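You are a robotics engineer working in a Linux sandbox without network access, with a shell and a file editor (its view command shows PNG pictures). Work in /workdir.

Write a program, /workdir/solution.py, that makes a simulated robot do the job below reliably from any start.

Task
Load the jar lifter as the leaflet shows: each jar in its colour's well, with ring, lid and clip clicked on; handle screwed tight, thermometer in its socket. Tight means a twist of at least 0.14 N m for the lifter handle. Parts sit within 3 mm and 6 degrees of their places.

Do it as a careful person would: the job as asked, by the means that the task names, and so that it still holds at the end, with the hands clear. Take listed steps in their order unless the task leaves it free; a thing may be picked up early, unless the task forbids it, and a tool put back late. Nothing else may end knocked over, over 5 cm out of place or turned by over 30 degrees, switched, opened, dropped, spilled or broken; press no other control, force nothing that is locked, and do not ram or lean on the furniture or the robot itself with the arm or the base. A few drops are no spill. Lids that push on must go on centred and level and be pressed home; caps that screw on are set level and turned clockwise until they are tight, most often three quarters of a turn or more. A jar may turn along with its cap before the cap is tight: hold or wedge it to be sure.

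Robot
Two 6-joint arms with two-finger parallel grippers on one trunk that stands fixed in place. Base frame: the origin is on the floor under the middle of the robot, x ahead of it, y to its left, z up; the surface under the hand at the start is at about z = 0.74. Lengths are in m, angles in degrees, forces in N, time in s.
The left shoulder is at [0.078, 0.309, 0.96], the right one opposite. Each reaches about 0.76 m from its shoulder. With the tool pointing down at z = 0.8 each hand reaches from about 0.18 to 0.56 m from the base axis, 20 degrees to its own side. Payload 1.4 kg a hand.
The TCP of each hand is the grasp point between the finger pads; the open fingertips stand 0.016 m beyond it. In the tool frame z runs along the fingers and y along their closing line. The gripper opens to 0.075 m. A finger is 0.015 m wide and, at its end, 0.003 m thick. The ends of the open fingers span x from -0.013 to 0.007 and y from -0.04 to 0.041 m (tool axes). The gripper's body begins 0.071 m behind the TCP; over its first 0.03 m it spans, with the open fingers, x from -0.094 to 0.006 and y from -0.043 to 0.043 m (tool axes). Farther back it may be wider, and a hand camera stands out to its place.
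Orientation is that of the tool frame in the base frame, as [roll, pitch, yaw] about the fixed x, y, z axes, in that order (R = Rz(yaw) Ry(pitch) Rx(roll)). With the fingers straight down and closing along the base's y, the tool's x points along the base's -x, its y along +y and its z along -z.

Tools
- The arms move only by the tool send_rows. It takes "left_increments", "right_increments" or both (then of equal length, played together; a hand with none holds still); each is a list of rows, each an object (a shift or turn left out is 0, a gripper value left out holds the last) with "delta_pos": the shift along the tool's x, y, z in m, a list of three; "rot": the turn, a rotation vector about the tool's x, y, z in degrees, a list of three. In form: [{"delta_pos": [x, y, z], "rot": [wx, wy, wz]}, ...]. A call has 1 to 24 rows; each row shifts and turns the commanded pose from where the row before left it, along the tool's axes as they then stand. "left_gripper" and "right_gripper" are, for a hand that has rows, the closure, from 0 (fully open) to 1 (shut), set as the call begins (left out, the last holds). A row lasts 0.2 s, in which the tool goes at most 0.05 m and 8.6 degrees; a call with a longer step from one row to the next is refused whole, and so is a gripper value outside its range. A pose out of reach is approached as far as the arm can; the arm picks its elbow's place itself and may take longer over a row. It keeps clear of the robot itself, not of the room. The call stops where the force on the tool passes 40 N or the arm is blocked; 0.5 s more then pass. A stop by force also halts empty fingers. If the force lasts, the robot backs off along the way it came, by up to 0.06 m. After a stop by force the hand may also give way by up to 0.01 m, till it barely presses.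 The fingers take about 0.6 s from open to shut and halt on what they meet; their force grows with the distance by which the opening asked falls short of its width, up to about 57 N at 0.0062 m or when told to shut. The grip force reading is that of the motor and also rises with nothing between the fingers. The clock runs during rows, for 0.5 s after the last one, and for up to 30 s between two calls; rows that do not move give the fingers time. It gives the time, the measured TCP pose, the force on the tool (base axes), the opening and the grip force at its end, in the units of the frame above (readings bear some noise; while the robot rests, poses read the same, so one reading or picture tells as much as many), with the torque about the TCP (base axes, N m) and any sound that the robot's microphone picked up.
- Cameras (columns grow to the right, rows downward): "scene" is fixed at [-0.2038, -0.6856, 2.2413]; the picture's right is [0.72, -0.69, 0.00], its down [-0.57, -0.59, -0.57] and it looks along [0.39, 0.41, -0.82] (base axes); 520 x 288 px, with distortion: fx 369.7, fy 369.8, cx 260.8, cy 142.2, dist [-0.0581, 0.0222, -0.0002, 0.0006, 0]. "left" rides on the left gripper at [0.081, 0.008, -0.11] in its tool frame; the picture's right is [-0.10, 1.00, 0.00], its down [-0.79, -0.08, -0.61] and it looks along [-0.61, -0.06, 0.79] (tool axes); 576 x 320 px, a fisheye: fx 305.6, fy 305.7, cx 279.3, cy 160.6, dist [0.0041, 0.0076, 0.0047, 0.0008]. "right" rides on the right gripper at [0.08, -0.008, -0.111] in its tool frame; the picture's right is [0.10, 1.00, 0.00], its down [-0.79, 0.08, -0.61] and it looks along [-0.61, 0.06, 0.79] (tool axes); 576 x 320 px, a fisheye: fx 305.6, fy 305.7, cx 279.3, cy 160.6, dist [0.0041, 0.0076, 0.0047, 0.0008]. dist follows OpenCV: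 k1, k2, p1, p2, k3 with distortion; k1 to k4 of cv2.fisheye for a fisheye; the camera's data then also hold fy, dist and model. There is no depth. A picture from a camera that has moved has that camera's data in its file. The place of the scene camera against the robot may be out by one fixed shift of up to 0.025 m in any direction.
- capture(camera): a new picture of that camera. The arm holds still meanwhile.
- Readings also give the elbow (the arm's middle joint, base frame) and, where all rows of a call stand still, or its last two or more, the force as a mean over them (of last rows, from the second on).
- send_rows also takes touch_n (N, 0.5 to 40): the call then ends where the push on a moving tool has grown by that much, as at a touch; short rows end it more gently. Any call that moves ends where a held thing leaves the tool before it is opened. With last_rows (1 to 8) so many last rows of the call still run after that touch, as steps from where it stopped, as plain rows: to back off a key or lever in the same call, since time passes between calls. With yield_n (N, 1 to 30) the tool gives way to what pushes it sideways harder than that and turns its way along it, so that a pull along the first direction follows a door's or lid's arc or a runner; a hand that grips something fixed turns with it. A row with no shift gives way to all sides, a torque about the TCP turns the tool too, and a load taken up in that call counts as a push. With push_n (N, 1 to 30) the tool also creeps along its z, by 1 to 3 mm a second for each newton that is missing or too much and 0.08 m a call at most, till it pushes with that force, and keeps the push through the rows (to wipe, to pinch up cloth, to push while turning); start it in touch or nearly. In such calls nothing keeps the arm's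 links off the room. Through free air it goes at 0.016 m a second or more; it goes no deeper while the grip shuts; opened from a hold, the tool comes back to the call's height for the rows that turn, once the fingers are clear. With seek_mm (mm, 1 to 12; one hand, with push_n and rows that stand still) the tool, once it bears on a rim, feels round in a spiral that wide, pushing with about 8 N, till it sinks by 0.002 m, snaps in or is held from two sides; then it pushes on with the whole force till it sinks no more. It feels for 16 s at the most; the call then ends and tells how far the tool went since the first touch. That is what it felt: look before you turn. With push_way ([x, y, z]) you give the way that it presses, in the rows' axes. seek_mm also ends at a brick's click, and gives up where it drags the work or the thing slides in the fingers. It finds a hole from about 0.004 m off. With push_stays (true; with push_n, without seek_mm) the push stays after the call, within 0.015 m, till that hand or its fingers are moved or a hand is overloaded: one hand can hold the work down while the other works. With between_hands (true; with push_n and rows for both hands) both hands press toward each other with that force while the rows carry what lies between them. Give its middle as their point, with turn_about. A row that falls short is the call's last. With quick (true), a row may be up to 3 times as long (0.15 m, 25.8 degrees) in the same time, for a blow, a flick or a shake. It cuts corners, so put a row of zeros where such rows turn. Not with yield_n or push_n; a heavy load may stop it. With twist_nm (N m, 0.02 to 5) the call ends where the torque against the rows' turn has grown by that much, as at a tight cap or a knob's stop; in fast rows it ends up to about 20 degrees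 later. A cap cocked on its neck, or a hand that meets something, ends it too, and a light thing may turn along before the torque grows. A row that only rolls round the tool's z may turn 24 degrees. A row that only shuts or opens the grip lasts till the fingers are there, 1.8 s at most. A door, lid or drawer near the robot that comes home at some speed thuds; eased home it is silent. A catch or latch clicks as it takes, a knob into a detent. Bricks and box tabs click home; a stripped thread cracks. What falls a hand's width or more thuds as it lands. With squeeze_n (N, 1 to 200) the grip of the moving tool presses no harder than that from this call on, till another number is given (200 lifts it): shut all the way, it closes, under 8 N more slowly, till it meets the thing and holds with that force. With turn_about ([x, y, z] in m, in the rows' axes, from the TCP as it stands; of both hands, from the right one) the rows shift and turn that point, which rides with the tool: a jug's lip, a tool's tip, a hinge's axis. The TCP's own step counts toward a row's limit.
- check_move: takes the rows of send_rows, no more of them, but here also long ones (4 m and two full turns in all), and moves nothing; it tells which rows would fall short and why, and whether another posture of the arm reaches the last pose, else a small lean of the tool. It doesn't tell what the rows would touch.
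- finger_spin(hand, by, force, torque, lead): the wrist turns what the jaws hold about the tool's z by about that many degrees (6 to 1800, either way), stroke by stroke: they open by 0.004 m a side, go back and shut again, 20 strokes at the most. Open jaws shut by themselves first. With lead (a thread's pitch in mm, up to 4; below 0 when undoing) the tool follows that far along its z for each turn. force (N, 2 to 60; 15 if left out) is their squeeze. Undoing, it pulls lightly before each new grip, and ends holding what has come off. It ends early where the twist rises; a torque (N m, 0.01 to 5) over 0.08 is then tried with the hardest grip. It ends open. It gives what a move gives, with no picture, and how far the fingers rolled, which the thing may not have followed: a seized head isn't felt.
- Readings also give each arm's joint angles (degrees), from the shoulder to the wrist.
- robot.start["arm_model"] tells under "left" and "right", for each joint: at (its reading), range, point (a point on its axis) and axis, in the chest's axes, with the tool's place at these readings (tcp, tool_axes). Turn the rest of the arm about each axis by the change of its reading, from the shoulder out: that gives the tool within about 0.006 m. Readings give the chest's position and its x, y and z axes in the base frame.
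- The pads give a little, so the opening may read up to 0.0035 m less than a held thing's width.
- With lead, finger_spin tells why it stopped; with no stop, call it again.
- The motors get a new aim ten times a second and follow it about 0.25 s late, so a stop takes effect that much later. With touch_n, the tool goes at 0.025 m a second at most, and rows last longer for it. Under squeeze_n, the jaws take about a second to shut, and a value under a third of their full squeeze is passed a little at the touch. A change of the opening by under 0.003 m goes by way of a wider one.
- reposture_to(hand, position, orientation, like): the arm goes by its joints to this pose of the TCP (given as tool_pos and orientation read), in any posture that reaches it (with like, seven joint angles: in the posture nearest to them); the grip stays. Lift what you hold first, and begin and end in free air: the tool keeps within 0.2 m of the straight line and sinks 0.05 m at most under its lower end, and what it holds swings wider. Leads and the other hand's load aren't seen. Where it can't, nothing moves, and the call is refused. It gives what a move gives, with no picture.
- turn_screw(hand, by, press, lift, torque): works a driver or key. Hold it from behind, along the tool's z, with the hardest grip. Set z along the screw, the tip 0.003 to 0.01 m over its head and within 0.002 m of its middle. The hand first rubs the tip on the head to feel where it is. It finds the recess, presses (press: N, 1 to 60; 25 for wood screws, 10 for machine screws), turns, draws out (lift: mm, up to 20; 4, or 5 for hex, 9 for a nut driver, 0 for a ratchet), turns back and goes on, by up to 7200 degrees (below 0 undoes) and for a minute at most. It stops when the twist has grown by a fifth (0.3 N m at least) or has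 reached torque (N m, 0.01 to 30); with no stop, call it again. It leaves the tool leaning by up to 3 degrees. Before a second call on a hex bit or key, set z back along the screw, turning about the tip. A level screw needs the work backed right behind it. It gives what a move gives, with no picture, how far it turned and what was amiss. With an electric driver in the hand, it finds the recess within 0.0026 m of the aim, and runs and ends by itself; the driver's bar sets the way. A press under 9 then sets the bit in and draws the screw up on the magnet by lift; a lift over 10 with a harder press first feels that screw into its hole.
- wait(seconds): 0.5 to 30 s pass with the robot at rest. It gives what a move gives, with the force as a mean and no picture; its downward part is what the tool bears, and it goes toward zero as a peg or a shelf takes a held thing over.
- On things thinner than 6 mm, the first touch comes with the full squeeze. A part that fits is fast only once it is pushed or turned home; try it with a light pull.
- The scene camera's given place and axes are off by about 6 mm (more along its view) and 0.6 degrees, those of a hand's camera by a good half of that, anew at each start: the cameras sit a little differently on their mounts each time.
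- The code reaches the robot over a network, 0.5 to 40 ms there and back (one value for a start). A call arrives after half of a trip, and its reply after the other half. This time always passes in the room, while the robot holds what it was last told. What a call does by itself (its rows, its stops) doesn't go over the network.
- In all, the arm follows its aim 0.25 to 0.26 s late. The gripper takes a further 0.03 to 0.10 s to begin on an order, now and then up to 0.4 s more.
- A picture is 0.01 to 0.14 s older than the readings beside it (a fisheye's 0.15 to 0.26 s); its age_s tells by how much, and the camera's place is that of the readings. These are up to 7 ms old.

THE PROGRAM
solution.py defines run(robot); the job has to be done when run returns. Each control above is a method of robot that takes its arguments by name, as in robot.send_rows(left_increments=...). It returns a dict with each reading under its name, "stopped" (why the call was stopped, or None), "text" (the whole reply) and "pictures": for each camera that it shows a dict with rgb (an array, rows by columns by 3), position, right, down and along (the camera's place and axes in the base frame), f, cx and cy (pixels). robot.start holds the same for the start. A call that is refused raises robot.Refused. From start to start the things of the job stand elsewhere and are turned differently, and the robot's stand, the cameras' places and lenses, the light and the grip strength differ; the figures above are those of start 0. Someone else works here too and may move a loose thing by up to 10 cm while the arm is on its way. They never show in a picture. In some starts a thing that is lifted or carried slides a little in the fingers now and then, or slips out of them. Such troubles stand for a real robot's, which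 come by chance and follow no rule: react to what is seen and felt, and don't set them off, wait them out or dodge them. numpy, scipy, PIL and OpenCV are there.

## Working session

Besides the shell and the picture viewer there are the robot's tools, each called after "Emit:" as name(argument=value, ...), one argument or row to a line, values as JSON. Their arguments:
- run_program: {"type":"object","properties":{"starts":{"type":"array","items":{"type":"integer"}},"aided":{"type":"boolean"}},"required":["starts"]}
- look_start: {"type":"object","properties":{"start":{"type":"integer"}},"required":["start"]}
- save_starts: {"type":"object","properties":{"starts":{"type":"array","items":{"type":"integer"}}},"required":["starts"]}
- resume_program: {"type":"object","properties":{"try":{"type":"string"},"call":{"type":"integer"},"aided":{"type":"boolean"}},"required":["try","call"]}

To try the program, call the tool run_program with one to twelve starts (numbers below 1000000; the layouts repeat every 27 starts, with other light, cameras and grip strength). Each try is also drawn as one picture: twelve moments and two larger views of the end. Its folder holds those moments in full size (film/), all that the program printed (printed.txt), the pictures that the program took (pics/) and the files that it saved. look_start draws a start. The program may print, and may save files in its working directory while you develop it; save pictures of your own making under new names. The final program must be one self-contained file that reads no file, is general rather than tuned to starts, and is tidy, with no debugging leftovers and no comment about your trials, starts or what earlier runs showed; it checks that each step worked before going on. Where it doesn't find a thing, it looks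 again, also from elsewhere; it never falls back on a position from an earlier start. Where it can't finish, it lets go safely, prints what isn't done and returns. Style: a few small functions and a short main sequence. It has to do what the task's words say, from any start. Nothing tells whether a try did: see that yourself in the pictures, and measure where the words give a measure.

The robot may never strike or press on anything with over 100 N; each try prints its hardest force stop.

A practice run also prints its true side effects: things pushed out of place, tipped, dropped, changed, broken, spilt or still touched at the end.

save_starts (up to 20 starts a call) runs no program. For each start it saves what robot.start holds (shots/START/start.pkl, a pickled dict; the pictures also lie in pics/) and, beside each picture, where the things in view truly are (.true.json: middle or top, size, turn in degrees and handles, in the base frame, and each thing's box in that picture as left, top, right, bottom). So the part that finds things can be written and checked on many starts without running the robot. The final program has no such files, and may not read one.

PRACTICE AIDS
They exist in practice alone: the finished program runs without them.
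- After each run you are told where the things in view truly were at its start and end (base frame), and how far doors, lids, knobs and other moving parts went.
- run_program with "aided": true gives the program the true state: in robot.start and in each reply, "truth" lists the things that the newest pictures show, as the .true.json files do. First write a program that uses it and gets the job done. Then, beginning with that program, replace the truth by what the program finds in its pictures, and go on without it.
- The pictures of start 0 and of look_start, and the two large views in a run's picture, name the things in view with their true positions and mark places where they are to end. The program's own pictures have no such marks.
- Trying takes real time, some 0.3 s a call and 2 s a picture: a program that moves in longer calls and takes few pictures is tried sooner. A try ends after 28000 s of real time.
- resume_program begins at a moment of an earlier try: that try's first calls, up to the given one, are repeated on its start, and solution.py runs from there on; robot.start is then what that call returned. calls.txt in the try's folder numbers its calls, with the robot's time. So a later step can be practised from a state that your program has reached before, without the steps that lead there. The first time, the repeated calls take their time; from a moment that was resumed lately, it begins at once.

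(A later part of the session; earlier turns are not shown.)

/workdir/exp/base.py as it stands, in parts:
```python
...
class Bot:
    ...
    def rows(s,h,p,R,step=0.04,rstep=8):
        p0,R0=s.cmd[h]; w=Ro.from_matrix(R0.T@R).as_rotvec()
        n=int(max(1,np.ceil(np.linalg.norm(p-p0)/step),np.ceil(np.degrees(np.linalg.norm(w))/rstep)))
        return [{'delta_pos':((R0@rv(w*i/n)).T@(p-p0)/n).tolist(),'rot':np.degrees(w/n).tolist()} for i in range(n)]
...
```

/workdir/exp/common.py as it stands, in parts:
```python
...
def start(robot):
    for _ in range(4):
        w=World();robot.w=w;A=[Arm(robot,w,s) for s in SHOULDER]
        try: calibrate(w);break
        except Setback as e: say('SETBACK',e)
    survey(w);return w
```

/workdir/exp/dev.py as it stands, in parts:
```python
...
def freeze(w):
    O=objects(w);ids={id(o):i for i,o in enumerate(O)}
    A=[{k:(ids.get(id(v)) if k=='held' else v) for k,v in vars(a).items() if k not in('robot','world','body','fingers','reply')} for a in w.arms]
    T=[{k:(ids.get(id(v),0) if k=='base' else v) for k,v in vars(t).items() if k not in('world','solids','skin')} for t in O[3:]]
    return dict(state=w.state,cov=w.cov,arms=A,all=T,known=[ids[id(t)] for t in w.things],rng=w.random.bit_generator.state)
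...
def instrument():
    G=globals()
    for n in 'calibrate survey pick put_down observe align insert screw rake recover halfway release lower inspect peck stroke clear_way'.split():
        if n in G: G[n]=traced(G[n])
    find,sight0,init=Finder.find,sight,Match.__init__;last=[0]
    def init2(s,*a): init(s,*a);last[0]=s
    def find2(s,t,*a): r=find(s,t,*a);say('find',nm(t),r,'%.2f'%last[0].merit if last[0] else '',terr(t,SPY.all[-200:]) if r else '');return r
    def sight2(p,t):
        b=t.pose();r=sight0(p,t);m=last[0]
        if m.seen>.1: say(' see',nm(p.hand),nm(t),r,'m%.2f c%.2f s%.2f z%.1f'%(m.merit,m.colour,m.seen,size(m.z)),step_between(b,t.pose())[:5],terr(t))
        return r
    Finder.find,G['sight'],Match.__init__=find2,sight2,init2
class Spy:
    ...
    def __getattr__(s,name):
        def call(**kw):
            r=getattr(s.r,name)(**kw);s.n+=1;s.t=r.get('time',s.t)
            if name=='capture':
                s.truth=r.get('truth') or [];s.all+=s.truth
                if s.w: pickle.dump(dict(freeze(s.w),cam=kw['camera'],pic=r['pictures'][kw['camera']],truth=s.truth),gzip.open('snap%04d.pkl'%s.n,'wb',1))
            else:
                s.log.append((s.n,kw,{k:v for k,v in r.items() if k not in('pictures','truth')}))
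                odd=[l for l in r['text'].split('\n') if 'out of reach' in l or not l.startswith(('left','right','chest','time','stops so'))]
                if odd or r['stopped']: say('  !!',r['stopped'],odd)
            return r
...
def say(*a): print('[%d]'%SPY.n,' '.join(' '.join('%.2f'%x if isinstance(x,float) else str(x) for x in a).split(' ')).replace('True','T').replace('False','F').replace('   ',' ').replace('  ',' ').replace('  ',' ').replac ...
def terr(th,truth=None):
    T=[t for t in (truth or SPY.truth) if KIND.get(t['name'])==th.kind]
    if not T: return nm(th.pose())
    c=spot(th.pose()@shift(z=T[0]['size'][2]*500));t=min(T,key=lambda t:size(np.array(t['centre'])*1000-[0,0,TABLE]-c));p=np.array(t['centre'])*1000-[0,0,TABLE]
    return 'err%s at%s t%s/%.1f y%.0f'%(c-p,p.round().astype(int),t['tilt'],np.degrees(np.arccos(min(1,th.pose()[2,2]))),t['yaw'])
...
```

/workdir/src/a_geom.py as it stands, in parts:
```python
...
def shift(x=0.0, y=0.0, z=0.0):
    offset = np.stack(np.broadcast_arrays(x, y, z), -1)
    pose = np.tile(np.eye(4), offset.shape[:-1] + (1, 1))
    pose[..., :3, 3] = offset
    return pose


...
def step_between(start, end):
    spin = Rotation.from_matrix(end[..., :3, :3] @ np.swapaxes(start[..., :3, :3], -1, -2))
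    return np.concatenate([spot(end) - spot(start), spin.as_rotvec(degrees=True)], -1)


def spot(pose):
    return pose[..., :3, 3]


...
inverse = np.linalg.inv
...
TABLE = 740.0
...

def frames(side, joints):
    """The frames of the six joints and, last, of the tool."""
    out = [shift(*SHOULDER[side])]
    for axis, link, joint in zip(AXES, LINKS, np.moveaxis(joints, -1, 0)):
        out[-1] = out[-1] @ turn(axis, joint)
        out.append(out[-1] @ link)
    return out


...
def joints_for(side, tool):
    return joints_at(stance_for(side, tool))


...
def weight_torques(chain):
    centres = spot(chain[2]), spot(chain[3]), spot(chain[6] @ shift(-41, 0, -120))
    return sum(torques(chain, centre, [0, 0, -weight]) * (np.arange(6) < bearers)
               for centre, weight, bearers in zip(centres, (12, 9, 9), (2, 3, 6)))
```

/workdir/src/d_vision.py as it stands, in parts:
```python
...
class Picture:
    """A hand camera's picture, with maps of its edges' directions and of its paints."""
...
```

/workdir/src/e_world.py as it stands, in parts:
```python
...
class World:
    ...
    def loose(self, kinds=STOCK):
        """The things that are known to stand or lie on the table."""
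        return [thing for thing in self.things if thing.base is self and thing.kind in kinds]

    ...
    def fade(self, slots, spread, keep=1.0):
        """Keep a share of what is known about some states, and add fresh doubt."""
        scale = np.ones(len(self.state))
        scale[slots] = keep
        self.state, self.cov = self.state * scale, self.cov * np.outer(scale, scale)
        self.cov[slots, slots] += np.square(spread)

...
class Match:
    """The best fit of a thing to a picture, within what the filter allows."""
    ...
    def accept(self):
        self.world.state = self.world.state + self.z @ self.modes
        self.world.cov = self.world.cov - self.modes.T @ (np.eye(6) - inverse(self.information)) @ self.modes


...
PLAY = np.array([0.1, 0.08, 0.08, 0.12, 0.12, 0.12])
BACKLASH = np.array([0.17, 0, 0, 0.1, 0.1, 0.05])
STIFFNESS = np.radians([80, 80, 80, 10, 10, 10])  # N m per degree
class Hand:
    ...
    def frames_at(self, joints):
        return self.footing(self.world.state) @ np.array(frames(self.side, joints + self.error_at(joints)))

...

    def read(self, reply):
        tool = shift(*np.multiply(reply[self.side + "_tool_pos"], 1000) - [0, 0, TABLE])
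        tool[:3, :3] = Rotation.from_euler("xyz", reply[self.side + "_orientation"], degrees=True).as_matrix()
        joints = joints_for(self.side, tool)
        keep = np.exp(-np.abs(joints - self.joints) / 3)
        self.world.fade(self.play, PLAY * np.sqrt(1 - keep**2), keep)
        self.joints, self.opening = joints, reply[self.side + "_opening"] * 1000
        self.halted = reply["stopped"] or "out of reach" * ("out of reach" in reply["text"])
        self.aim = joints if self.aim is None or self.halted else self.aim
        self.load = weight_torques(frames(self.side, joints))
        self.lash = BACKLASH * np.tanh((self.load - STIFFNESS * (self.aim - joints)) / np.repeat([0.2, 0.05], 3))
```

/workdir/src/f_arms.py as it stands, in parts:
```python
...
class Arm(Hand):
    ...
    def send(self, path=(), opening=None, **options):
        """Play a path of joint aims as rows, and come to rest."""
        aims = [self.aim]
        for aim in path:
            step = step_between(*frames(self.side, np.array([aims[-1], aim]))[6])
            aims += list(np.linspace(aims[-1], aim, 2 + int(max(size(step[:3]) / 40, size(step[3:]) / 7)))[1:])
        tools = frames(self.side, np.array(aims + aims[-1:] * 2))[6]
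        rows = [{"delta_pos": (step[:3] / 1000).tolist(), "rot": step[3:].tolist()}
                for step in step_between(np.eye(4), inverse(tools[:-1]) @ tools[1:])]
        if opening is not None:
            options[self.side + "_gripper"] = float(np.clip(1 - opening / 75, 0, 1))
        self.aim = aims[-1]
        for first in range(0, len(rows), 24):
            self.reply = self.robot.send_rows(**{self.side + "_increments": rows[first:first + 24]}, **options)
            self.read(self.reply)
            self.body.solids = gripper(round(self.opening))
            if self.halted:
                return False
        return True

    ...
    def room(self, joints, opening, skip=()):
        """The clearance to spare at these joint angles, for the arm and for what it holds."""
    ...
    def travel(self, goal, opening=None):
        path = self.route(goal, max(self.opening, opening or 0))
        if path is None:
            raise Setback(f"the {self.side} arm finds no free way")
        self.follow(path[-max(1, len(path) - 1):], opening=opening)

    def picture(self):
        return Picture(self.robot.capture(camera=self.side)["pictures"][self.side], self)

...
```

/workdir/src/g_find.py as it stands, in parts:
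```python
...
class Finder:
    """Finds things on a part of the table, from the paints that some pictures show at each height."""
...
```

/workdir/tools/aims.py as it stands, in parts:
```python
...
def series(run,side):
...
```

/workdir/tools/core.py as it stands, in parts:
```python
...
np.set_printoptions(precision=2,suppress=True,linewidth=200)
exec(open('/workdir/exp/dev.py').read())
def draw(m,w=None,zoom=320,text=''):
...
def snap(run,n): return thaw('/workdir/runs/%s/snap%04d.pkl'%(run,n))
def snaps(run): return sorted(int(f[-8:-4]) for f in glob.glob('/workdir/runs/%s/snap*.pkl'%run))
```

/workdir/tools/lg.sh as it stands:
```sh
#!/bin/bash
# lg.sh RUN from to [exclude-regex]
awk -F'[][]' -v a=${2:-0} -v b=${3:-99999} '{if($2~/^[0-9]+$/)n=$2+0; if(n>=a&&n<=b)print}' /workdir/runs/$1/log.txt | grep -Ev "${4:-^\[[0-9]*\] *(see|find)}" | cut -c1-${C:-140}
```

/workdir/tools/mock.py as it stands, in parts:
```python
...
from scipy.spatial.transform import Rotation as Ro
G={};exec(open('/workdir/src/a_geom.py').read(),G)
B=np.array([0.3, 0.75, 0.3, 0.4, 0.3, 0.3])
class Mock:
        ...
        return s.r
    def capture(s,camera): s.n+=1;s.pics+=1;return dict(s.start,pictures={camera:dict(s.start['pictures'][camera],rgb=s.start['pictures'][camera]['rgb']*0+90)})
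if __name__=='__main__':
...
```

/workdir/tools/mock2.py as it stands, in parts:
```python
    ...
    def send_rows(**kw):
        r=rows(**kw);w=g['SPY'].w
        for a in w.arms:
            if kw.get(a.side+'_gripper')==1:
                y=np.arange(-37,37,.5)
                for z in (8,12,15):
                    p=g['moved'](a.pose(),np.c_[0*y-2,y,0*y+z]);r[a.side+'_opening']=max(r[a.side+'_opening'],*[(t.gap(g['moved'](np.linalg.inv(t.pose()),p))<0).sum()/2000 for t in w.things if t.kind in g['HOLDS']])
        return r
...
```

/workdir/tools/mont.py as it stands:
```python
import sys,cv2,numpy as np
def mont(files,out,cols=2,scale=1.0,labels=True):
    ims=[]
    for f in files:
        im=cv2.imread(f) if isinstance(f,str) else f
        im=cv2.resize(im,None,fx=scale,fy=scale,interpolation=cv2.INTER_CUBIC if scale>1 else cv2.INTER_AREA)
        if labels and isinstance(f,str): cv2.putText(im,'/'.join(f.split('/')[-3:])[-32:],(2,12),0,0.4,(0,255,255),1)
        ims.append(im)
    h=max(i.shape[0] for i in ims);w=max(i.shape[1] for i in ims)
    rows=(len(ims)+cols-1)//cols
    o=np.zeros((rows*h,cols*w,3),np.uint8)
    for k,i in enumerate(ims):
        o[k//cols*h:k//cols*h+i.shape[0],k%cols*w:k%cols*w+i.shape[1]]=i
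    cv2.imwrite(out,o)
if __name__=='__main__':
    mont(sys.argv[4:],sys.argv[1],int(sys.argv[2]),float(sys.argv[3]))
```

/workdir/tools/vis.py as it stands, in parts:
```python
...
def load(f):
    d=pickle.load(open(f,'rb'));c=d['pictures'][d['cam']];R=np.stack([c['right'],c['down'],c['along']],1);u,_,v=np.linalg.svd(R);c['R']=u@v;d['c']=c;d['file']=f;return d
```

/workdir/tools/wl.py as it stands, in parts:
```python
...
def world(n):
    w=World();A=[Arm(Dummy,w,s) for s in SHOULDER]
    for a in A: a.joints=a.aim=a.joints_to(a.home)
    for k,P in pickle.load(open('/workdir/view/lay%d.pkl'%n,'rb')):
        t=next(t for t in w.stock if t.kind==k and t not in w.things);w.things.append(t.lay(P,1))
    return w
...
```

View /workdir/view/a.png

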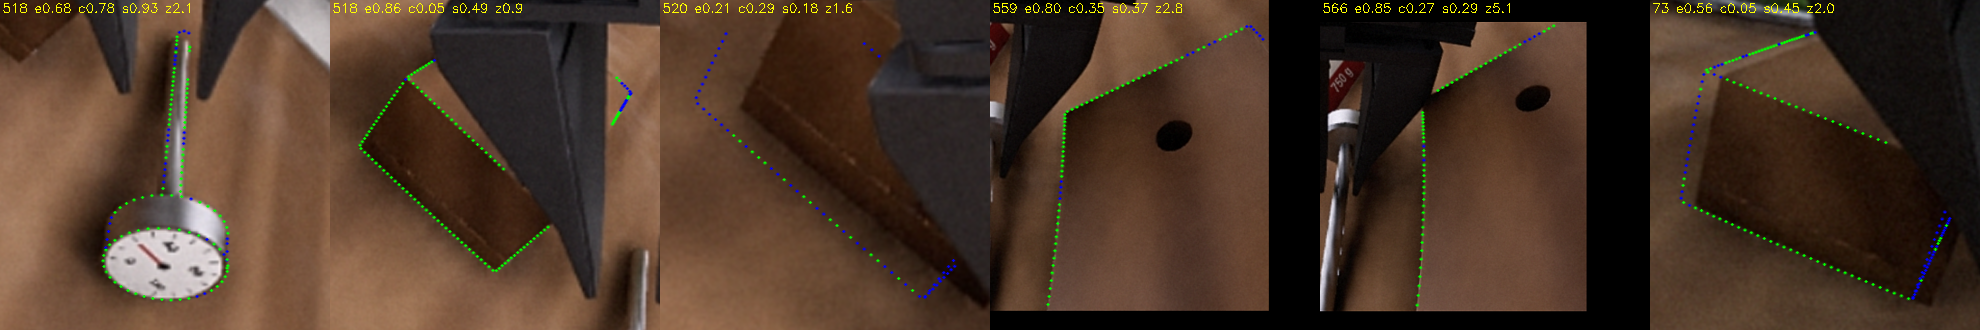

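```bash
cd /workdir && cat > /tmp/a.py <<'E'
exec(open('/workdir/tools/aims.py').read().split("if __name__")[0])
for run,N in (('019_start25',(516,517,519,556,558,560)),('019_start10',(70,72,74,79))):
  L={n:r for n,_,r in pickle.load(open('/workdir/runs/%s/log.pkl'%run,'rb'))}
  for n,k,q0,a0,A,q in series(run,'right'):
    j=L[n]['right_joint angles']
    if n in N: print(n,q,np.array([j[0]+q[0],j[1]-q[1],j[3]-q[2],j[4]-q[3],j[5]-q[4],j[6]-q[5]]))
E
python3 /tmp/a.py
```

```text
516 [-17.4  38.4  -3.8 -68.6  -2.3  74.0] [ -34.8    0.0   90.0   90.0   94.7 -148.0]
517 [ -1.6  57.3 -21.0 -81.8  18.0  96.8] [  -3.3    0.0   89.9   90.1   53.9 -193.6]
519 [  0.0  75.6 -51.0 -66.4  17.5  96.2] [   0.0    0.1   89.9   90.0   55.0 -192.4]
556 [  1.9  57.5 -20.3 -85.0  -9.0 -86.7] [  3.8   0.0  90.1  90.0 108.0 173.4]
558 [  0.8  71.5 -38.7 -81.8  -7.2 -85.5] [  1.6  -0.1  90.1  89.9 104.5 171.0]
560 [  0.5  76.8 -44.8 -84.1  -5.8 -84.5] [  1.0   0.0  89.9  90.1 101.7 169.0]
70 [  6.8  62.9 -43.8 -47.1  24.4  77.3] [  13.6   -0.0   90.0   90.0   41.2 -154.6]
72 [  8.6  73.5 -53.3 -49.7  24.6  76.4] [  17.2   -0.1   90.2   89.9   40.8 -152.8]
74 [  7.9  76.9 -59.1 -50.2  25.3  77.2] [  15.8   -0.0   90.0   89.9   39.4 -154.4]
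79 [  7.6  79.7 -60.6 -47.9  26.4  77.2] [  15.2    0.0   89.9   90.1   37.2 -154.4]
```

```bash
cd /workdir && python3 - <<'E'
s=open('src/f_arms.py').read()
s=s.replace('''        return Picture(self.robot.capture(camera=self.side)["pictures"][self.side], self)''','''        reply = self.robot.capture(camera=self.side)
        for arm in self.world.arms:
            arm.read(reply)
        return Picture(reply["pictures"][self.side], self)''')
open('src/f_arms.py','w').write(s)
s=open('exp/dev.py').read()
s=s.replace("                if s.w: pickle.dump","                if s.w: [a.read(r) for a in s.w.arms];pickle.dump")
open('exp/dev.py','w').write(s)
E
cat > exp/p5.py <<'E'
def main(robot):
    w=start(robot);a=w.arms[1]
    base=np.array([[-1.6,57.3,-21,-81.8,18,96.8],[0,75.6,-51,-66.4,17.5,96.2]])
    for j2,j3 in ((50,-10),(57,-21),(64,-34),(69,-44),(74,-53),(77,-60),(80,-66),(74,-53),(57,-21),(74,-53),(60,-55),(66,-62)):
        q=np.array([0,j2,j3,-42-j2-j3,10,90.])
        if a.room(q[None],15)[0]<5: say('skip',j2,j3);continue
        a.travel(a.frames_at(q)[6],15);a.picture();say('at',a.joints,a.aim-a.joints,a.reply['right_force']);j=a.joints;robot.wait(seconds=2);a.picture();say('later',(a.joints-j)*10)
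    a.travel(a.home)
E
./mk exp/p5.py; python3 tools/mock2.py 25; tail -3 /tmp/mock25/log.txt
```

```text
AttributeError("'Mock' object has no attribute 'wait'")
mock 25 3 6.4
AttributeError: 'Mock' object has no attribute 'wait'

[3] cpu 0.86
```

Emit:
run_program(
  starts=[25],
  aided=true,
)

```text
start 25: the program ran to its end; ended at 20 s after 6 calls; force stops 0; side effects: none; picture: runs/020_start25/film.png
truly, at the start (base frame, m): jar lifter middle [0.465, -0.005, 0.761], turned 93.0 degrees; bottled plum jar middle [0.474, 0.334, 0.781], turned -103.0 degrees; rubber ring middle [0.485, -0.169, 0.762], turned -90.0 degrees; bottling lid middle [0.58, -0.288, 0.747], turned -167.0 degrees; bottled apricot jar middle [0.486, 0.208, 0.781], turned 7.0 degrees; rubber ring middle [0.485, -0.255, 0.762], turned -90.0 degrees; bottling lid middle [0.645, -0.046, 0.747], turned -25.0 degrees; bottled gooseberry jar middle [0.722, 0.253, 0.781], turned -79.0 degrees; rubber ring middle [0.485, -0.341, 0.762], turned -90.0 degrees; bottling lid middle [0.396, -0.32, 0.747], turned -47.0 degrees; bottling thermometer middle [0.77, -0.25, 0.752], turned 3.0 degrees; spring clip middle [0.577, 0.165, 0.759], turned 97.0 degrees; spring clip middle [0.657, 0.141, 0.759], turned 66.0 degrees; spring clip middle [0.561, 0.31, 0.759], turned -50.0 degrees; lifter handle middle [0.563, -0.355, 0.752], turned 25.0 degrees; ring board middle [0.485, -0.255, 0.752], turned -90.0 degrees
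truly, at the end (base frame, m): jar lifter middle [0.465, -0.005, 0.761], turned 93.0 degrees; bottled plum jar middle [0.474, 0.334, 0.781], turned -103.0 degrees; rubber ring middle [0.485, -0.169, 0.762], turned -90.0 degrees; bottling lid middle [0.58, -0.288, 0.747], turned -167.0 degrees; bottled apricot jar middle [0.486, 0.208, 0.781], turned 7.0 degrees; rubber ring middle [0.485, -0.255, 0.762], turned -90.0 degrees; bottling lid middle [0.645, -0.046, 0.747], turned -25.0 degrees; bottled gooseberry jar middle [0.722, 0.253, 0.781], turned -79.0 degrees; rubber ring middle [0.485, -0.341, 0.762], turned -90.0 degrees; bottling lid middle [0.396, -0.32, 0.747], turned -47.0 degrees; bottling thermometer middle [0.77, -0.25, 0.752], turned 3.0 degrees; spring clip middle [0.577, 0.165, 0.759], turned 97.0 degrees; spring clip middle [0.657, 0.141, 0.759], turned 66.0 degrees; spring clip middle [0.561, 0.31, 0.759], turned -50.0 degrees; lifter handle middle [0.563, -0.355, 0.752], turned 25.0 degrees; ring board middle [0.485, -0.255, 0.752], turned -90.0 degrees
KeyError('left_tool_pos')
```

```bash
cd /workdir && cat > /tmp/a.py <<'E'
exec(open('/workdir/tools/core.py').read())
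np.set_printoptions(precision=2,floatmode='maxprec')
d=pickle.load(gzip.open('runs/019_start25/snap0520.pkl'));print({k:(list(v) if hasattr(v,'shape') else v) for k,v in d['pic'].items() if k!='rgb'})
for run in ('019_start25','019_start10','019_start8'):
  E=[]
  for n in snaps(run)[:30]:
    d=pickle.load(gzip.open('runs/%s/snap%04d.pkl'%(run,n)));a=d['arms'][1];p=d['pic']
    if d['cam']=='right':
        C=shift(*np.array(p['position'])*1000-[0,0,740]);C[:3,:3]=np.array([p['right'],p['down'],p['along']]).T
        E.append(step_between(a['lens'],inverse(frames('right',a['joints'])[6])@C))
  print(np.mean(E,0),np.std(E,0))
E
python3 /tmp/a.py
```

```text
{'position': [0.7089, -0.3999, 0.87], 'right': [-0.6891, -0.1948, -0.698], 'down': [-0.6645, 0.5539, 0.5016], 'along': [0.2889, 0.8095, -0.5111], 'f': 305.6, 'cx': 279.3, 'cy': 160.6, 'fy': 305.7, 'dist': [0.0041, 0.0076, 0.0047, 0.0008], 'model': 'fisheye', 'age_s': 0.201}
[0.05 0.23 0.24 0.01 0.03 0.  ] [0.25 0.18 0.17 0.04 0.03 0.03]
[-0.06  0.05  0.27  0.01 -0.02  0.01] [0.23 0.44 0.26 0.05 0.04 0.04]
[ 0.34  0.44  0.13 -0.04  0.06  0.11] [0.23 0.14 0.11 0.03 0.04 0.03]
```

```bash
cd /workdir && python3 - <<'E'
s=open('src/e_world.py').read()
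a=s.index('    def read(self, reply):')
s=s[:a]+'''    def read(self, reply):
        axes = Rotation.from_euler("xyz", reply[self.side + "_orientation"], degrees=True).as_matrix()
        self.reply, self.opening = reply, reply[self.side + "_opening"] * 1000
        self.halted = reply["stopped"] or "out of reach" * ("out of reach" in reply["text"])
        self.locate(pose_from(reply[self.side + "_tool_pos"], axes), self.aim is None or self.halted)

    def locate(self, tool, new_aim=False):
        joints = joints_for(self.side, tool)
        keep = np.exp(-np.abs(joints - self.joints) / 3)
        self.world.fade(self.play, PLAY * np.sqrt(1 - keep**2), keep)
        self.joints, self.aim = joints, joints if new_aim else self.aim
        self.load = weight_torques(frames(self.side, joints))
        self.lash = BACKLASH * np.tanh((self.load - STIFFNESS * (self.aim - joints)) / np.repeat([0.2, 0.05], 3))


'''
open('src/e_world.py','w').write(s)
s=open('src/a_geom.py').read()
s=s.replace('''def frames(side, joints):''','''def pose_from(position, axes):
    """A pose from the robot's readings, which are in metres from the floor."""
    pose = shift(*np.multiply(position, 1000) - [0, 0, TABLE])
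    pose[:3, :3] = axes
    return pose


def frames(side, joints):''')
open('src/a_geom.py','w').write(s)
s=open('src/f_arms.py').read()
s=s.replace('''        reply = self.robot.capture(camera=self.side)
        for arm in self.world.arms:
            arm.read(reply)
        return Picture(reply["pictures"][self.side], self)''','''        """A new picture; its camera's place tells how far the arm has crept since the last reading."""
        data = self.robot.capture(camera=self.side)["pictures"][self.side]
        self.locate(pose_from(data["position"], np.transpose([data["right"], data["down"], data["along"]])) @ inverse(self.lens))
        return Picture(data, self)''').replace('''            self.reply = self.robot.send_rows(**{self.side + "_increments": rows[first:first + 24]}, **options)
            self.read(self.reply)
''','''            self.read(self.robot.send_rows(**{self.side + "_increments": rows[first:first + 24]}, **options))
''')
open('src/f_arms.py','w').write(s)
s=open('exp/dev.py').read()
a=s.index("                if s.w: [a.read");b=s.index("\n",a)
s=s[:a]+s[b+1:]
s=s.replace("    Finder.find,G['sight']","""    pinit=Picture.__init__
    def pinit2(s,data,hand):
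        pickle.dump(dict(freeze(hand.world),cam=hand.side,pic=data,truth=SPY.truth),gzip.open('snap%04d.pkl'%SPY.n,'wb',1));pinit(s,data,hand)
    Picture.__init__=pinit2
    Finder.find,G['sight']""")
open('exp/dev.py','w').write(s)
s=open('tools/mock.py').read()
s=s.replace("""    def capture(s,camera): s.n+=1;s.pics+=1;return dict(s.start,pictures={camera:dict(s.start['pictures'][camera],""","""    def wait(s,seconds): s.n+=1;return s.r
    def capture(s,camera):
        s.n+=1;s.pics+=1;k=1 if camera=='left' else -1;C=G['frames'](camera,s.q[camera])[6]@G['shift'](80.3,7.9*k,-110.8)@G['turn']('z',90+5.6*k)@G['turn']('x',-37.74)
        return dict(s.start,pictures={camera:dict(s.start['pictures'][camera],position=(C[:3,3]+[0,0,740])/1000,right=C[:3,0],down=C[:3,1],along=C[:3,2],""")
open('tools/mock.py','w').write(s)
E
./mk exp/p5.py; python3 tools/mock2.py 25; tail -3 /tmp/mock25/log.txt
```

```text
mock 25 51 29.1
[47] at [-0.0 66.0 -62.0 -46.0 10.0 90.0] [0.0 0.8 -0.3 0.4 -0.0 -0.0] [0.0, -0.1, -0.4]
[49] later [0.0 0.0 0.0 0.0 0.0 0.0]
[51] cpu 1.76
```

Emit:
run_program(
  starts=[25],
  aided=true,
)

```text
start 25: the program ran to its end; ended at 247 s after 119 calls; force stops 0; side effects: none; picture: runs/021_start25/film.png
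truly, at the start (base frame, m): jar lifter middle [0.465, -0.005, 0.761], turned 93.0 degrees; bottled plum jar middle [0.474, 0.334, 0.781], turned -103.0 degrees; rubber ring middle [0.485, -0.169, 0.762], turned -90.0 degrees; bottling lid middle [0.58, -0.288, 0.747], turned -167.0 degrees; bottled apricot jar middle [0.486, 0.208, 0.781], turned 7.0 degrees; rubber ring middle [0.485, -0.255, 0.762], turned -90.0 degrees; bottling lid middle [0.645, -0.046, 0.747], turned -25.0 degrees; bottled gooseberry jar middle [0.722, 0.253, 0.781], turned -79.0 degrees; rubber ring middle [0.485, -0.341, 0.762], turned -90.0 degrees; bottling lid middle [0.396, -0.32, 0.747], turned -47.0 degrees; bottling thermometer middle [0.77, -0.25, 0.752], turned 3.0 degrees; spring clip middle [0.577, 0.165, 0.759], turned 97.0 degrees; spring clip middle [0.657, 0.141, 0.759], turned 66.0 degrees; spring clip middle [0.561, 0.31, 0.759], turned -50.0 degrees; lifter handle middle [0.563, -0.355, 0.752], turned 25.0 degrees; ring board middle [0.485, -0.255, 0.752], turned -90.0 degrees
truly, at the end (base frame, m): jar lifter middle [0.465, -0.005, 0.761], turned 93.0 degrees; bottled plum jar middle [0.474, 0.334, 0.781], turned -103.0 degrees; rubber ring middle [0.485, -0.169, 0.762], turned -90.0 degrees; bottling lid middle [0.58, -0.288, 0.747], turned -167.0 degrees; bottled apricot jar middle [0.486, 0.208, 0.781], turned 7.0 degrees; rubber ring middle [0.485, -0.255, 0.762], turned -90.0 degrees; bottling lid middle [0.645, -0.046, 0.747], turned -25.0 degrees; bottled gooseberry jar middle [0.722, 0.253, 0.781], turned -79.0 degrees; rubber ring middle [0.485, -0.341, 0.762], turned -90.0 degrees; bottling lid middle [0.396, -0.32, 0.747], turned -47.0 degrees; bottling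 thermometer middle [0.77, -0.25, 0.752], turned 3.0 degrees; spring clip middle [0.577, 0.165, 0.759], turned 97.0 degrees; spring clip middle [0.657, 0.141, 0.759], turned 66.0 degrees; spring clip middle [0.561, 0.31, 0.759], turned -50.0 degrees; lifter handle middle [0.563, -0.355, 0.752], turned 25.0 degrees
```

```bash
cd /workdir && cat > tools/g2.py <<'E'
exec(open('/workdir/tools/core.py').read())
run=sys.argv[1];lo,hi=map(int,sys.argv[2:4])
for n in snaps(run):
    if not lo<=n<=hi: continue
    w,a,p,T=snap(run,n);b=a.pose();w.cov*=.01;w.fade(a.play,[.3,.6,.6,1,.5,.5],0);out=[]
    for k in range(2):
      for t in sorted(w.loose(['lifter','block','lid','ring','handle']),key=lambda t:-t.extent):
        m=Match(p,t)
        if m.seen>.3 and m.merit>.5: m.accept();out.append('%s%.0f'%(t.kind[:2],m.merit*10)*k)
    print(n,a.joints[1:4].round().astype(int),'load %.1f'%a.load[1],step_between(b,a.pose()),w.state[a.play][1:4],''.join(out))
E
python3 tools/g2.py 021_start25 68 130; grep -E "at \[|later" runs/021_start25/log.txt | cut -c1-100 | sed -n '7,14p'
```

```text
71 [ 50  -9 -83] load 10.8 [ 6.5 -4.6 22.0 -0.5 -2.2 -0.4] [-1.8 -0.7  0.3] ha6
73 [ 50  -9 -83] load 10.8 [ 6.5 -4.2 21.3 -0.5 -2.2 -0.3] [-1.7 -0.7  0.3] ha6
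75 [ 57 -21 -77] load 11.6 [-0.3  0.7  0.3 -0.0  0.1  0.1] [-0.1 -0.0  0.2] bl7li7
77 [ 57 -21 -77] load 11.6 [-0.6  0.5  0.3  0.1  0.0 -0.0] [-0.2  0.2 -0.1] bl7li7
79 [ 64 -34 -71] load 12.2 [-1.4 -0.2  0.3 -0.0  0.1  0.1] [-0.4  0.5 -0.0] bl7li7
81 [ 64 -35 -71] load 12.2 [-1.5 -0.1  0.2 -0.0  0.1  0.1] [-0.4  0.6 -0.1] bl7li7
83 [ 69 -42 -68] load 12.5 [-2.3  0.8  0.1 -0.1  0.3  0.4] [-0.5  0.9  0.0] bl7li7
85 [ 69 -42 -68] load 12.5 [-2.3  0.9 -0.0 -0.1  0.3  0.4] [-0.5  0.8  0.1] bl8li7
87 [ 73 -52 -63] load 12.8 [-13.1   0.8 -19.6   0.2   3.6   0.1] [0.6 1.3 1.8] li7
89 [ 74 -53 -63] load 12.8 [-5.5  2.5 -1.9 -0.2  1.3  1.3] [-0.7  1.1  1.1] bl7li6
91 [ 77 -60 -60] load 13.0 [-20.9   0.5 -25.3   0.2   5.9   0.1] [0.5 1.5 4.0] li6
93 [ 77 -60 -59] load 13.0 [-11.3   2.6  -4.0  -0.1   3.0   1.8] [-0.9  0.9  3.3] bl7
95 [ 78 -57 -58] load 12.9 [-22.2  -1.7 -21.8   0.3   5.8  -0.1] [0.3 1.5 4.0] li6
97 [ 79 -56 -58] load 12.9 [-10.5  -0.7   1.3   0.3   2.6  -0.0] [-1.0  0.6  3.1] li6
99 [ 76 -50 -60] load 12.7 [21.8  2.7 45.0  0.2 -5.9  0.3] [-2.9 -1.4 -1.6] li7
101 [ 75 -49 -62] load 12.7 [-6.1  0.7 -3.5  0.6  1.5  0.0] [-0.2  0.5  1.2] li7
103 [ 59 -21 -75] load 11.6 [ 3.6 -0.8  4.8  0.4 -0.9 -0.6] [-0.2 -0.3 -0.5] ha5li7
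105 [ 59 -21 -75] load 11.6 [ 4.1 -2.5 -1.1 -0.3 -1.0  0.1] [ 0.5 -0.2 -1.3] ha6
107 [ 72 -47 -65] load 12.7 [-13.9   2.0 -19.5   0.4   3.7   0.1] [0.6 1.2 1.8] li7
109 [ 72 -47 -65] load 12.7 [-4.3  2.2 -2.8  0.3  1.1  0.2] [-0.2  0.5  0.8] li7
111 [ 62 -58 -43] load 12.1 [-6.3  0.4 -8.7 -0.8  2.0  0.9] [0.2 0.5 1.6] ha6li7ri8ri8
113 [ 62 -58 -43] load 12.1 [ 1.0 -1.5  0.4  0.0 -0.3 -0.4] [ 0.1 -0.0 -0.3] ha7
115 [ 68 -59 -47] load 12.5 [-6.8  3.0  5.7 -0.0  1.3  0.9] [-1.1  0.2  2.3] bl7ri5li6
117 [ 68 -59 -47] load 12.5 [-7.1  3.2 -5.2 -0.2  1.9  1.1] [-0.2  0.5  1.8] bl7ri5li6
[83] at [-0.1 68.5 -42.1 -68.3 9.8 90.0] [-0.2 1.4 -2.6 1.7 -0.1 0.4] [-3.8, 1.3, 0.6]
[85] later [-0.1 0.2 -0.6 0.1 -0.0 0.1]
[87] at [0.2 72.9 -51.7 -63.1 10.2 89.9] [0.2 2.4 -3.2 1.4 0.2 -0.2] [-6.4, 0.1, 0.4]
[89] later [0.2 8.5 -14.6 3.4 0.1 -0.2]
[91] at [-0.1 76.8 -60.1 -59.5 9.8 90.1] [-0.2 2.2 -2.6 1.9 -0.1 0.3] [-5.8, 0.7, 1.7]
[93] later [-0.2 1.6 2.0 4.1 0.5 -0.0]
[95] at [0.2 77.6 -57.1 -58.3 10.0 90.0] [0.2 4.5 -11.7 4.1 0.4 -0.3] [-32.8, -0.2, 3.6]
[97] later [-0.6 14.1 12.1 4.5 -0.2 0.5]
```

```bash
cd /workdir && cat > exp/p5.py <<'E'
def main(robot):
    w=start(robot);a=w.arms[1]
    a.travel(a.frames_at(np.array([0,60,-30,-72,10,90.]))[6],15)
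    for j3 in (-38,-44,-48,-52,-56,-62,-52):
        j2=60-(j3+30)*.5;q=np.array([0,j2,j3,-42-j2-j3,10,90.])
        a.send(np.linspace(a.aim,q,9)[1:]);J=[a.joints];a.picture()
        for _ in range(6): a.read(robot.wait(seconds=.5));J.append(a.joints)
        a.picture();J=np.array(J);say('J',j3,(J-q)[:,2],spot(frames('right',J)[6]-frames('right',q)[6])[:,2])
    a.travel(a.home)
E
./mk exp/p5.py; python3 tools/mock2.py 25; tail -2 /tmp/mock25/log.txt
```

```text
mock 25 67 32.300000000000004
[65] J -52 [-0.3 -0.3 -0.3 -0.3 -0.3 -0.3 -0.3] [-7.7 -7.7 -7.7 -7.7 -7.7 -7.7 -7.7]
[67] cpu 1.57
```

Emit:
run_program(
  starts=[18],
  aided=true,
)

```text
start 18: the program ran to its end; ended at 268 s after 133 calls; force stops 0; side effects: none; picture: runs/022_start18/film.png
truly, at the start (base frame, m): jar lifter middle [0.455, 0.116, 0.761], turned -90.0 degrees; bottled plum jar middle [0.616, 0.191, 0.781], turned -26.0 degrees; rubber ring middle [0.425, -0.041, 0.762], turned -94.0 degrees; bottling lid middle [0.529, -0.164, 0.747], turned 117.0 degrees; bottled apricot jar middle [0.314, 0.383, 0.781], turned 30.0 degrees; rubber ring middle [0.42, -0.127, 0.762], turned -94.0 degrees; bottling lid middle [0.521, -0.294, 0.747], turned 77.0 degrees; bottled gooseberry jar middle [0.484, 0.275, 0.781], turned -90.0 degrees; rubber ring middle [0.415, -0.212, 0.762], turned -94.0 degrees; bottling lid middle [0.734, -0.248, 0.747], turned 94.0 degrees; bottling thermometer middle [0.401, -0.375, 0.752], turned 30.0 degrees; spring clip middle [0.442, 0.36, 0.759], turned 153.0 degrees; spring clip middle [0.618, 0.296, 0.759], turned -56.0 degrees; spring clip middle [0.557, 0.389, 0.759], turned 99.0 degrees; lifter handle middle [0.684,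 -0.002, 0.752], turned 51.0 degrees; ring board middle [0.42, -0.127, 0.752], turned -94.0 degrees
truly, at the end (base frame, m): jar lifter middle [0.455, 0.116, 0.761], turned -90.0 degrees; bottled plum jar middle [0.616, 0.191, 0.781], turned -26.0 degrees; rubber ring middle [0.425, -0.041, 0.762], turned -94.0 degrees; bottling lid middle [0.529, -0.164, 0.747], turned 117.0 degrees; bottled apricot jar middle [0.314, 0.383, 0.781], turned 30.0 degrees; rubber ring middle [0.42, -0.127, 0.762], turned -94.0 degrees; bottling lid middle [0.521, -0.294, 0.747], turned 77.0 degrees; bottled gooseberry jar middle [0.484, 0.275, 0.781], turned -90.0 degrees; rubber ring middle [0.415, -0.212, 0.762], turned -94.0 degrees; bottling lid middle [0.734, -0.248, 0.747], turned 94.0 degrees; bottling thermometer middle [0.401, -0.375, 0.752], turned 30.0 degrees; spring clip middle [0.442, 0.36, 0.759], turned 153.0 degrees; spring clip middle [0.618, 0.296, 0.759], turned -56.0 degrees; spring clip middle [0.557, 0.389, 0.759], turned 99.0 degrees; lifter handle middle [0.684, -0.002, 0.752], turned 51.0 degrees
```

```bash
cd /workdir && grep " J " runs/022_start18/log.txt | cut -c1-130; python3 tools/g2.py 022_start18 70 230; cat > /tmp/a.py <<'E'
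exec(open('/workdir/tools/core.py').read())
w=snap('022_start18',snaps('022_start18')[-1])[0];pickle.dump([(t.kind,t.pose()) for t in w.loose()],open('view/lay18.pkl','wb'));print(len(w.loose()))
E
python3 /tmp/a.py
```

```text
[77] J -38 [-0.6 -0.6 -0.6 -0.7 -0.7 -0.7 -0.8] [8.2 8.2 8.2 8.3 8.3 8.3 8.3]
[86] J -44 [-0.8 -0.8 -0.8 -0.8 -0.9 -0.9 -0.7] [7.7 7.8 7.8 7.8 7.8 7.9 7.9]
[95] J -48 [0.3 0.3 0.2 0.2 0.2 0.1 0.1] [7.6 7.6 7.7 7.7 7.7 7.7 7.7]
[104] J -52 [0.2 0.2 0.1 0.1 0.1 -0.0 -0.0] [7.1 7.1 7.1 7.2 7.2 7.2 7.2]
[113] J -56 [-1.7 -1.7 -1.9 -2.4 -2.5 -2.5 -2.6] [8.0 8.0 8.3 8.5 8.6 8.6 8.6]
[122] J -62 [-2.7 -2.8 -2.8 -2.8 -3.0 -3.0 -3.0] [7.9 8.0 8.0 8.0 8.0 8.1 8.1]
[131] J -52 [-3.5 -3.5 -3.5 -3.5 -3.5 -3.5 -3.4] [-15.0 -14.9 -14.9 -14.8 -14.8 -14.7 -14.7]
70 [ 64 -39 -68] load 12.3 [-0.4  1.5 -2.3  0.2  0.2  0.1] [ 0.1  0.1 -0.2] li7li8
77 [ 64 -39 -68] load 12.3 [-0.4  1.7 -2.3  0.1  0.2  0.1] [ 0.1  0.2 -0.2] li7li8
79 [ 67 -45 -65] load 12.5 [-0.6  1.3 -1.8  0.2  0.2  0.1] [0.1 0.1 0.1] li8
86 [ 67 -45 -65] load 12.5 [-0.7  1.3 -1.6  0.1  0.2  0.1] [0.1 0.1 0.1] li8
88 [ 68 -48 -63] load 12.6 [-0.9  1.5 -1.8  0.1  0.3  0.1] [0.1 0.1 0.2] li8
95 [ 69 -48 -63] load 12.6 [-1.0  1.3 -1.8  0.2  0.3  0.1] [0.0 0.1 0.1] li8
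97 [ 71 -52 -61] load 12.7 [-1.2  1.7 -1.6  0.2  0.4  0.2] [0.0 0.1 0.3] li8
104 [ 71 -52 -61] load 12.7 [-1.2  1.7 -1.5  0.1  0.4  0.2] [0.0 0.1 0.3] li8
106 [ 73 -58 -58] load 12.9 [-1.5  1.6 -1.7  0.1  0.5  0.2] [-0.0  0.1  0.4] li8
113 [ 74 -59 -57] load 12.9 [-1.6  2.0 -1.8  0.1  0.5  0.3] [-0.0  0.2  0.4] li8
115 [ 77 -66 -54] load 13.0 [-3.6  1.8 -2.2  0.2  1.1  0.2] [-0.2  0.2  1.0] li8
122 [ 77 -66 -54] load 13.0 [-3.7  1.8 -2.2  0.2  1.1  0.2] [-0.2  0.2  1.1] li8
124 [ 74 -56 -58] load 12.8 [-2.3  1.7 -2.7  0.3  0.7  0.2] [0.0 0.2 0.5] li8
131 [ 74 -56 -58] load 12.8 [-2.2  1.8 -2.9  0.4  0.7  0.1] [0.0 0.2 0.4] li8
17
```

```bash
cd /workdir; ls exp; cat exp/p2.py | cut -c1-260; tools/lg.sh 019_start8 760 830 'find|lifter' | grep -v "see R" | tail -8
```

```text
base.py
common.py
dev.py
e1.py
e2.py
e3.py
e4.py
e5.py
e6.py
e7.py
e8.py
p1.py
p2.py
p3.py
p4.py
p5.py
LEANS=np.array([-90,-75,-60,-50,-42,42,50,60,75,90.])
def rodgrasps(kind):
    return shift(z={'handle':134.5,'thermometer':120}[kind])@turn('z',np.arange(0,360,10))[:,None]@turn('y',-LEANS)@DOWN@shift(2,0,-6)
def observe(o,target,things,n=2):
    hd=angle(*(target-SHOULDER[o.side])[1::-1])
    C=[(d,hd+y,t) for d in(70,110,160) for y in range(-90,91,15) for t in(15,30,45,55)]
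    T=np.array([view(o,target,*c) for c in C]);cost=o.strain(T,75);ok=np.isfinite(cost)
    room=np.zeros(len(T));room[ok]=o.room(o.joints_to(T[ok]),75)
    eyes=spot(T@o.lens);ok&=room>12
    for i in np.flatnonzero(ok): ok[i]=o.world.unhidden(np.array([target,target-[0,0,12]]),eyes[i],[t for t in o.world.things if t not in(o.body,*things)]).all()
    rays=(eyes-target)/size(eyes-target)[:,None];info=(np.eye(3)-rays[:,:,None]*rays[:,None])*(200/size(eyes-target))[:,None,None]**2
    I=np.flatnonzero(ok);var=np.trace(inverse(info[I,None]+info[I]+1e-3*np.eye(3))[...,:2,:2],axis1=2,axis2=3)+cost[I,None]+cost[I]
    for i in I[list(np.unravel_index(var.argmin(),var.shape))]:
        o.travel(T[i],75);say('observer',C[i][0],C[i][1]-hd,C[i][2],o.look(*things),terr(things[-1]))
def twist(a):
    ch=a.frames_at(a.joints+np.eye(7,6,-1)/100)[6];J=step_between(ch[0],ch[1:])*100*[57.3/1000]*1 if 0 else step_between(ch[0],ch[1:])*100*np.repeat([.0573,1],3)
    return np.linalg.solve(J,STIFFNESS*(a.aim-a.droop-a.joints))
def rodplan(w,A,L,kind,signs=(1,-1)):
    part=next(t for t in w.things if t.kind==kind);G=rodgrasps(kind);local=shift(z=25.2) if kind=='handle' else shift(*SOCKET,25);opts=[]
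    for a in A:
        c=ease(a,part.pose(),G,50,50)+ease(a,L.pose()@local,G,48,40).min(0)+abs(LEANS)/60+(LEANS<0)+np.where(np.isin(np.sign(LEANS),signs),0,np.inf)
        i=np.unravel_index(c.argmin(),c.shape);opts.append((c[i],a,part,G[i],local,LEANS[i[1]]))
    return min(opts,key=lambda o:o[0])
def main(robot):
    w,A,L=setup(robot)
    for kind,entry in(('handle',10),('thermometer',17)):
        c,a,part,g,local,lean=rodplan(w,A,L,kind);say('PLAN',kind,a.side,c,lean)
        if not np.isfinite(c): continue
        pick(a,part,g,36);a.glide(shift(z=40)@a.pose())
        inh=lambda:inverse(a.pose())@part.pose()
        S=turn('z',np.arange(0,360,5));c=ease(a,L.pose()@local,S@inverse(inh()),48,40,(part,));spin=S[c.argmin()];say('seat cost',c.min(),np.flatnonzero(np.isfinite(c))*5,c.argmin()*5)
        seat=lambda up=0:L.pose()@local@spin@shift(z=up)
        a.travel(seat(entry+20)@inverse(inh()));a.glide(seat(entry+8)@inverse(inh()),4);T=[L,part]
        say(a.look(*T),terr(part),rel(part,seat()));o=a.other
        observe(o,spot(seat(entry+15)),T)
        for k in range(8):
            a.settle(seat(entry+3)@inverse(inh()),[.5,.5,1.5,1.5,1.5,5],inh(),4)
            b=rel(part,seat());s=a.look(*T);m=rel(part,seat());s+=o.look(*T);say(s,'pred',b[:3],'own',m[:3],'seen',rel(part,seat()))
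            if k>0 and size(rel(part,seat())[:2])<.6: break
        say(terr(part))
        for up in np.arange(entry-1,-8,-3):
            a.glide(seat(up)@inverse(inh()),1,free=False);say('down',up,rel(part,seat()),a.reply[a.side+'_mean force'])
        for F in (2,5):
            a.send(np.linspace(a.aim,a.push([0,0,-F],spot(part.pose())),4)[1:]);say('push',F,rel(part,seat()),a.reply[a.side+'_mean force'])
        o.look(*T);say(terr(part),rel(part,seat()));up=rel(part,seat())[2]
        if kind=='handle':
            o.travel(o.home)
            for ang in range(10,100,10):
                goal=seat(up-3)@turn('z',-ang)@inverse(inh())
                if not np.isfinite(a.strain(goal[None],48,(part,))[0]): break
                a.glide(goal,4,free=False);say('turn',ang,rel(part,seat()),twist(a)*[1,1,1,100,100,100])
        a.send([a.joints+a.droop]);a.grip(52);a.held=None;part.put(L,L.pose()@local@shift(z=up),[.7,.7,5,2,2,.01]);a.glide(a.pose()@shift(z=-35));say('released',a.look(*T),terr(part),terr(L),rel(part,L.pose()@local))
        if kind=='handle':
            a.travel(a.home);sp=np.arange(0,360,10);tl=np.arange(0,50,5.);G=shift(z=136)@turn('z',sp)[:,None]@turn('y',-tl)@DOWN@shift(2,0,-4);best=[]
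            for b in A:
                ok=np.isfinite(ease(b,part.pose()@shift(z=-3),G,48,8))
                run=np.cumprod([np.roll(ok,k,0) for k in range(13)],0).sum(0)*np.isfinite(b.strain(part.pose()@G@shift(z=-30),48));sc=run-tl/5;i=np.unravel_index(sc.argmax(),sc.shape);best.append((sc[i],b,G[i],run[i],tl[i[1]]))
            _,a,g,n,tilt=max(best,key=lambda o:o[0]);say('screw with',a.side,n,tilt);axis=lambda:L.pose()@local@shift(z=up)
            a.travel(axis()@g@shift(z=-30),48);a.look(*T);a.glide(axis()@g);hot=0
            for stroke in range(10):
                a.settle(axis()@g,[1,1,2,2,2,4],tries=4);a.grip(0);out=[]
                for ang in range(10,10*n,10):
                    a.glide(axis()@shift(z=-2)@turn('z',-ang)@g,4,free=False);tw=twist(a);out.append((tw[5]*100,a.reply[a.side+'_torque'][2]*100));hot+=tw[5]<-.3
                    if hot>5: break
                say('stroke',np.array(out).T.round().astype(int).tolist(),tw[:3]);a.send([a.joints+a.droop]);a.grip(48)
                a.follow(a.joints_to(axis()@turn('z',-np.arange(ang-5,-1,-5.))@g));say(a.look(*T),terr(part),terr(L));up=rel(part,L.pose()@local)[2]
                if hot>5: break
            a.glide(a.pose()@shift(z=-30))
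        a.travel(a.home);a.other.travel(a.other.home)
[812] HOVER 6 [2.6 2.2 21.3 2.2 0.4 -3.1]
[815]  see L thermometer T m0.59 c0.51 s0.91 z0.6 [0.0 0.0 -0.1 0.0 -0.0] err[3.5 -5.8 -0.6] at[383 -93 110] t2/2.2 y125
[815] HOVER 1 [2.5 2.4 21.4 2.2 0.4 -3.1]
[816] DOWN [0.9 0.9] [0.4 1.6 15.8 1.4 1.0 -2.8] [-1.5 -2.0 2.5] [1.0 12.0 0.0]
[817]  see L thermometer T m0.62 c0.44 s0.88 z0.7 [0.2 0.2 0.2 0.0 -0.0] err[3.2 -4.6 -1.0] at[382 -94 105] t1/1.7 y125
[817] DOWN seen [0.5 1.8 16.0 1.4 0.9 -2.8]
[826]  see L thermometer T m0.58 c0.50 s0.91 z0.5 [0.1 0.0 -0.1 0.0 -0.0] err[3.7 -5.6 -0.7] at[381 -94 110] t0/1.1 y127
[826] HOVER 6 [0.3 0.0 21.3 0.8 0.7 -1.6]
```

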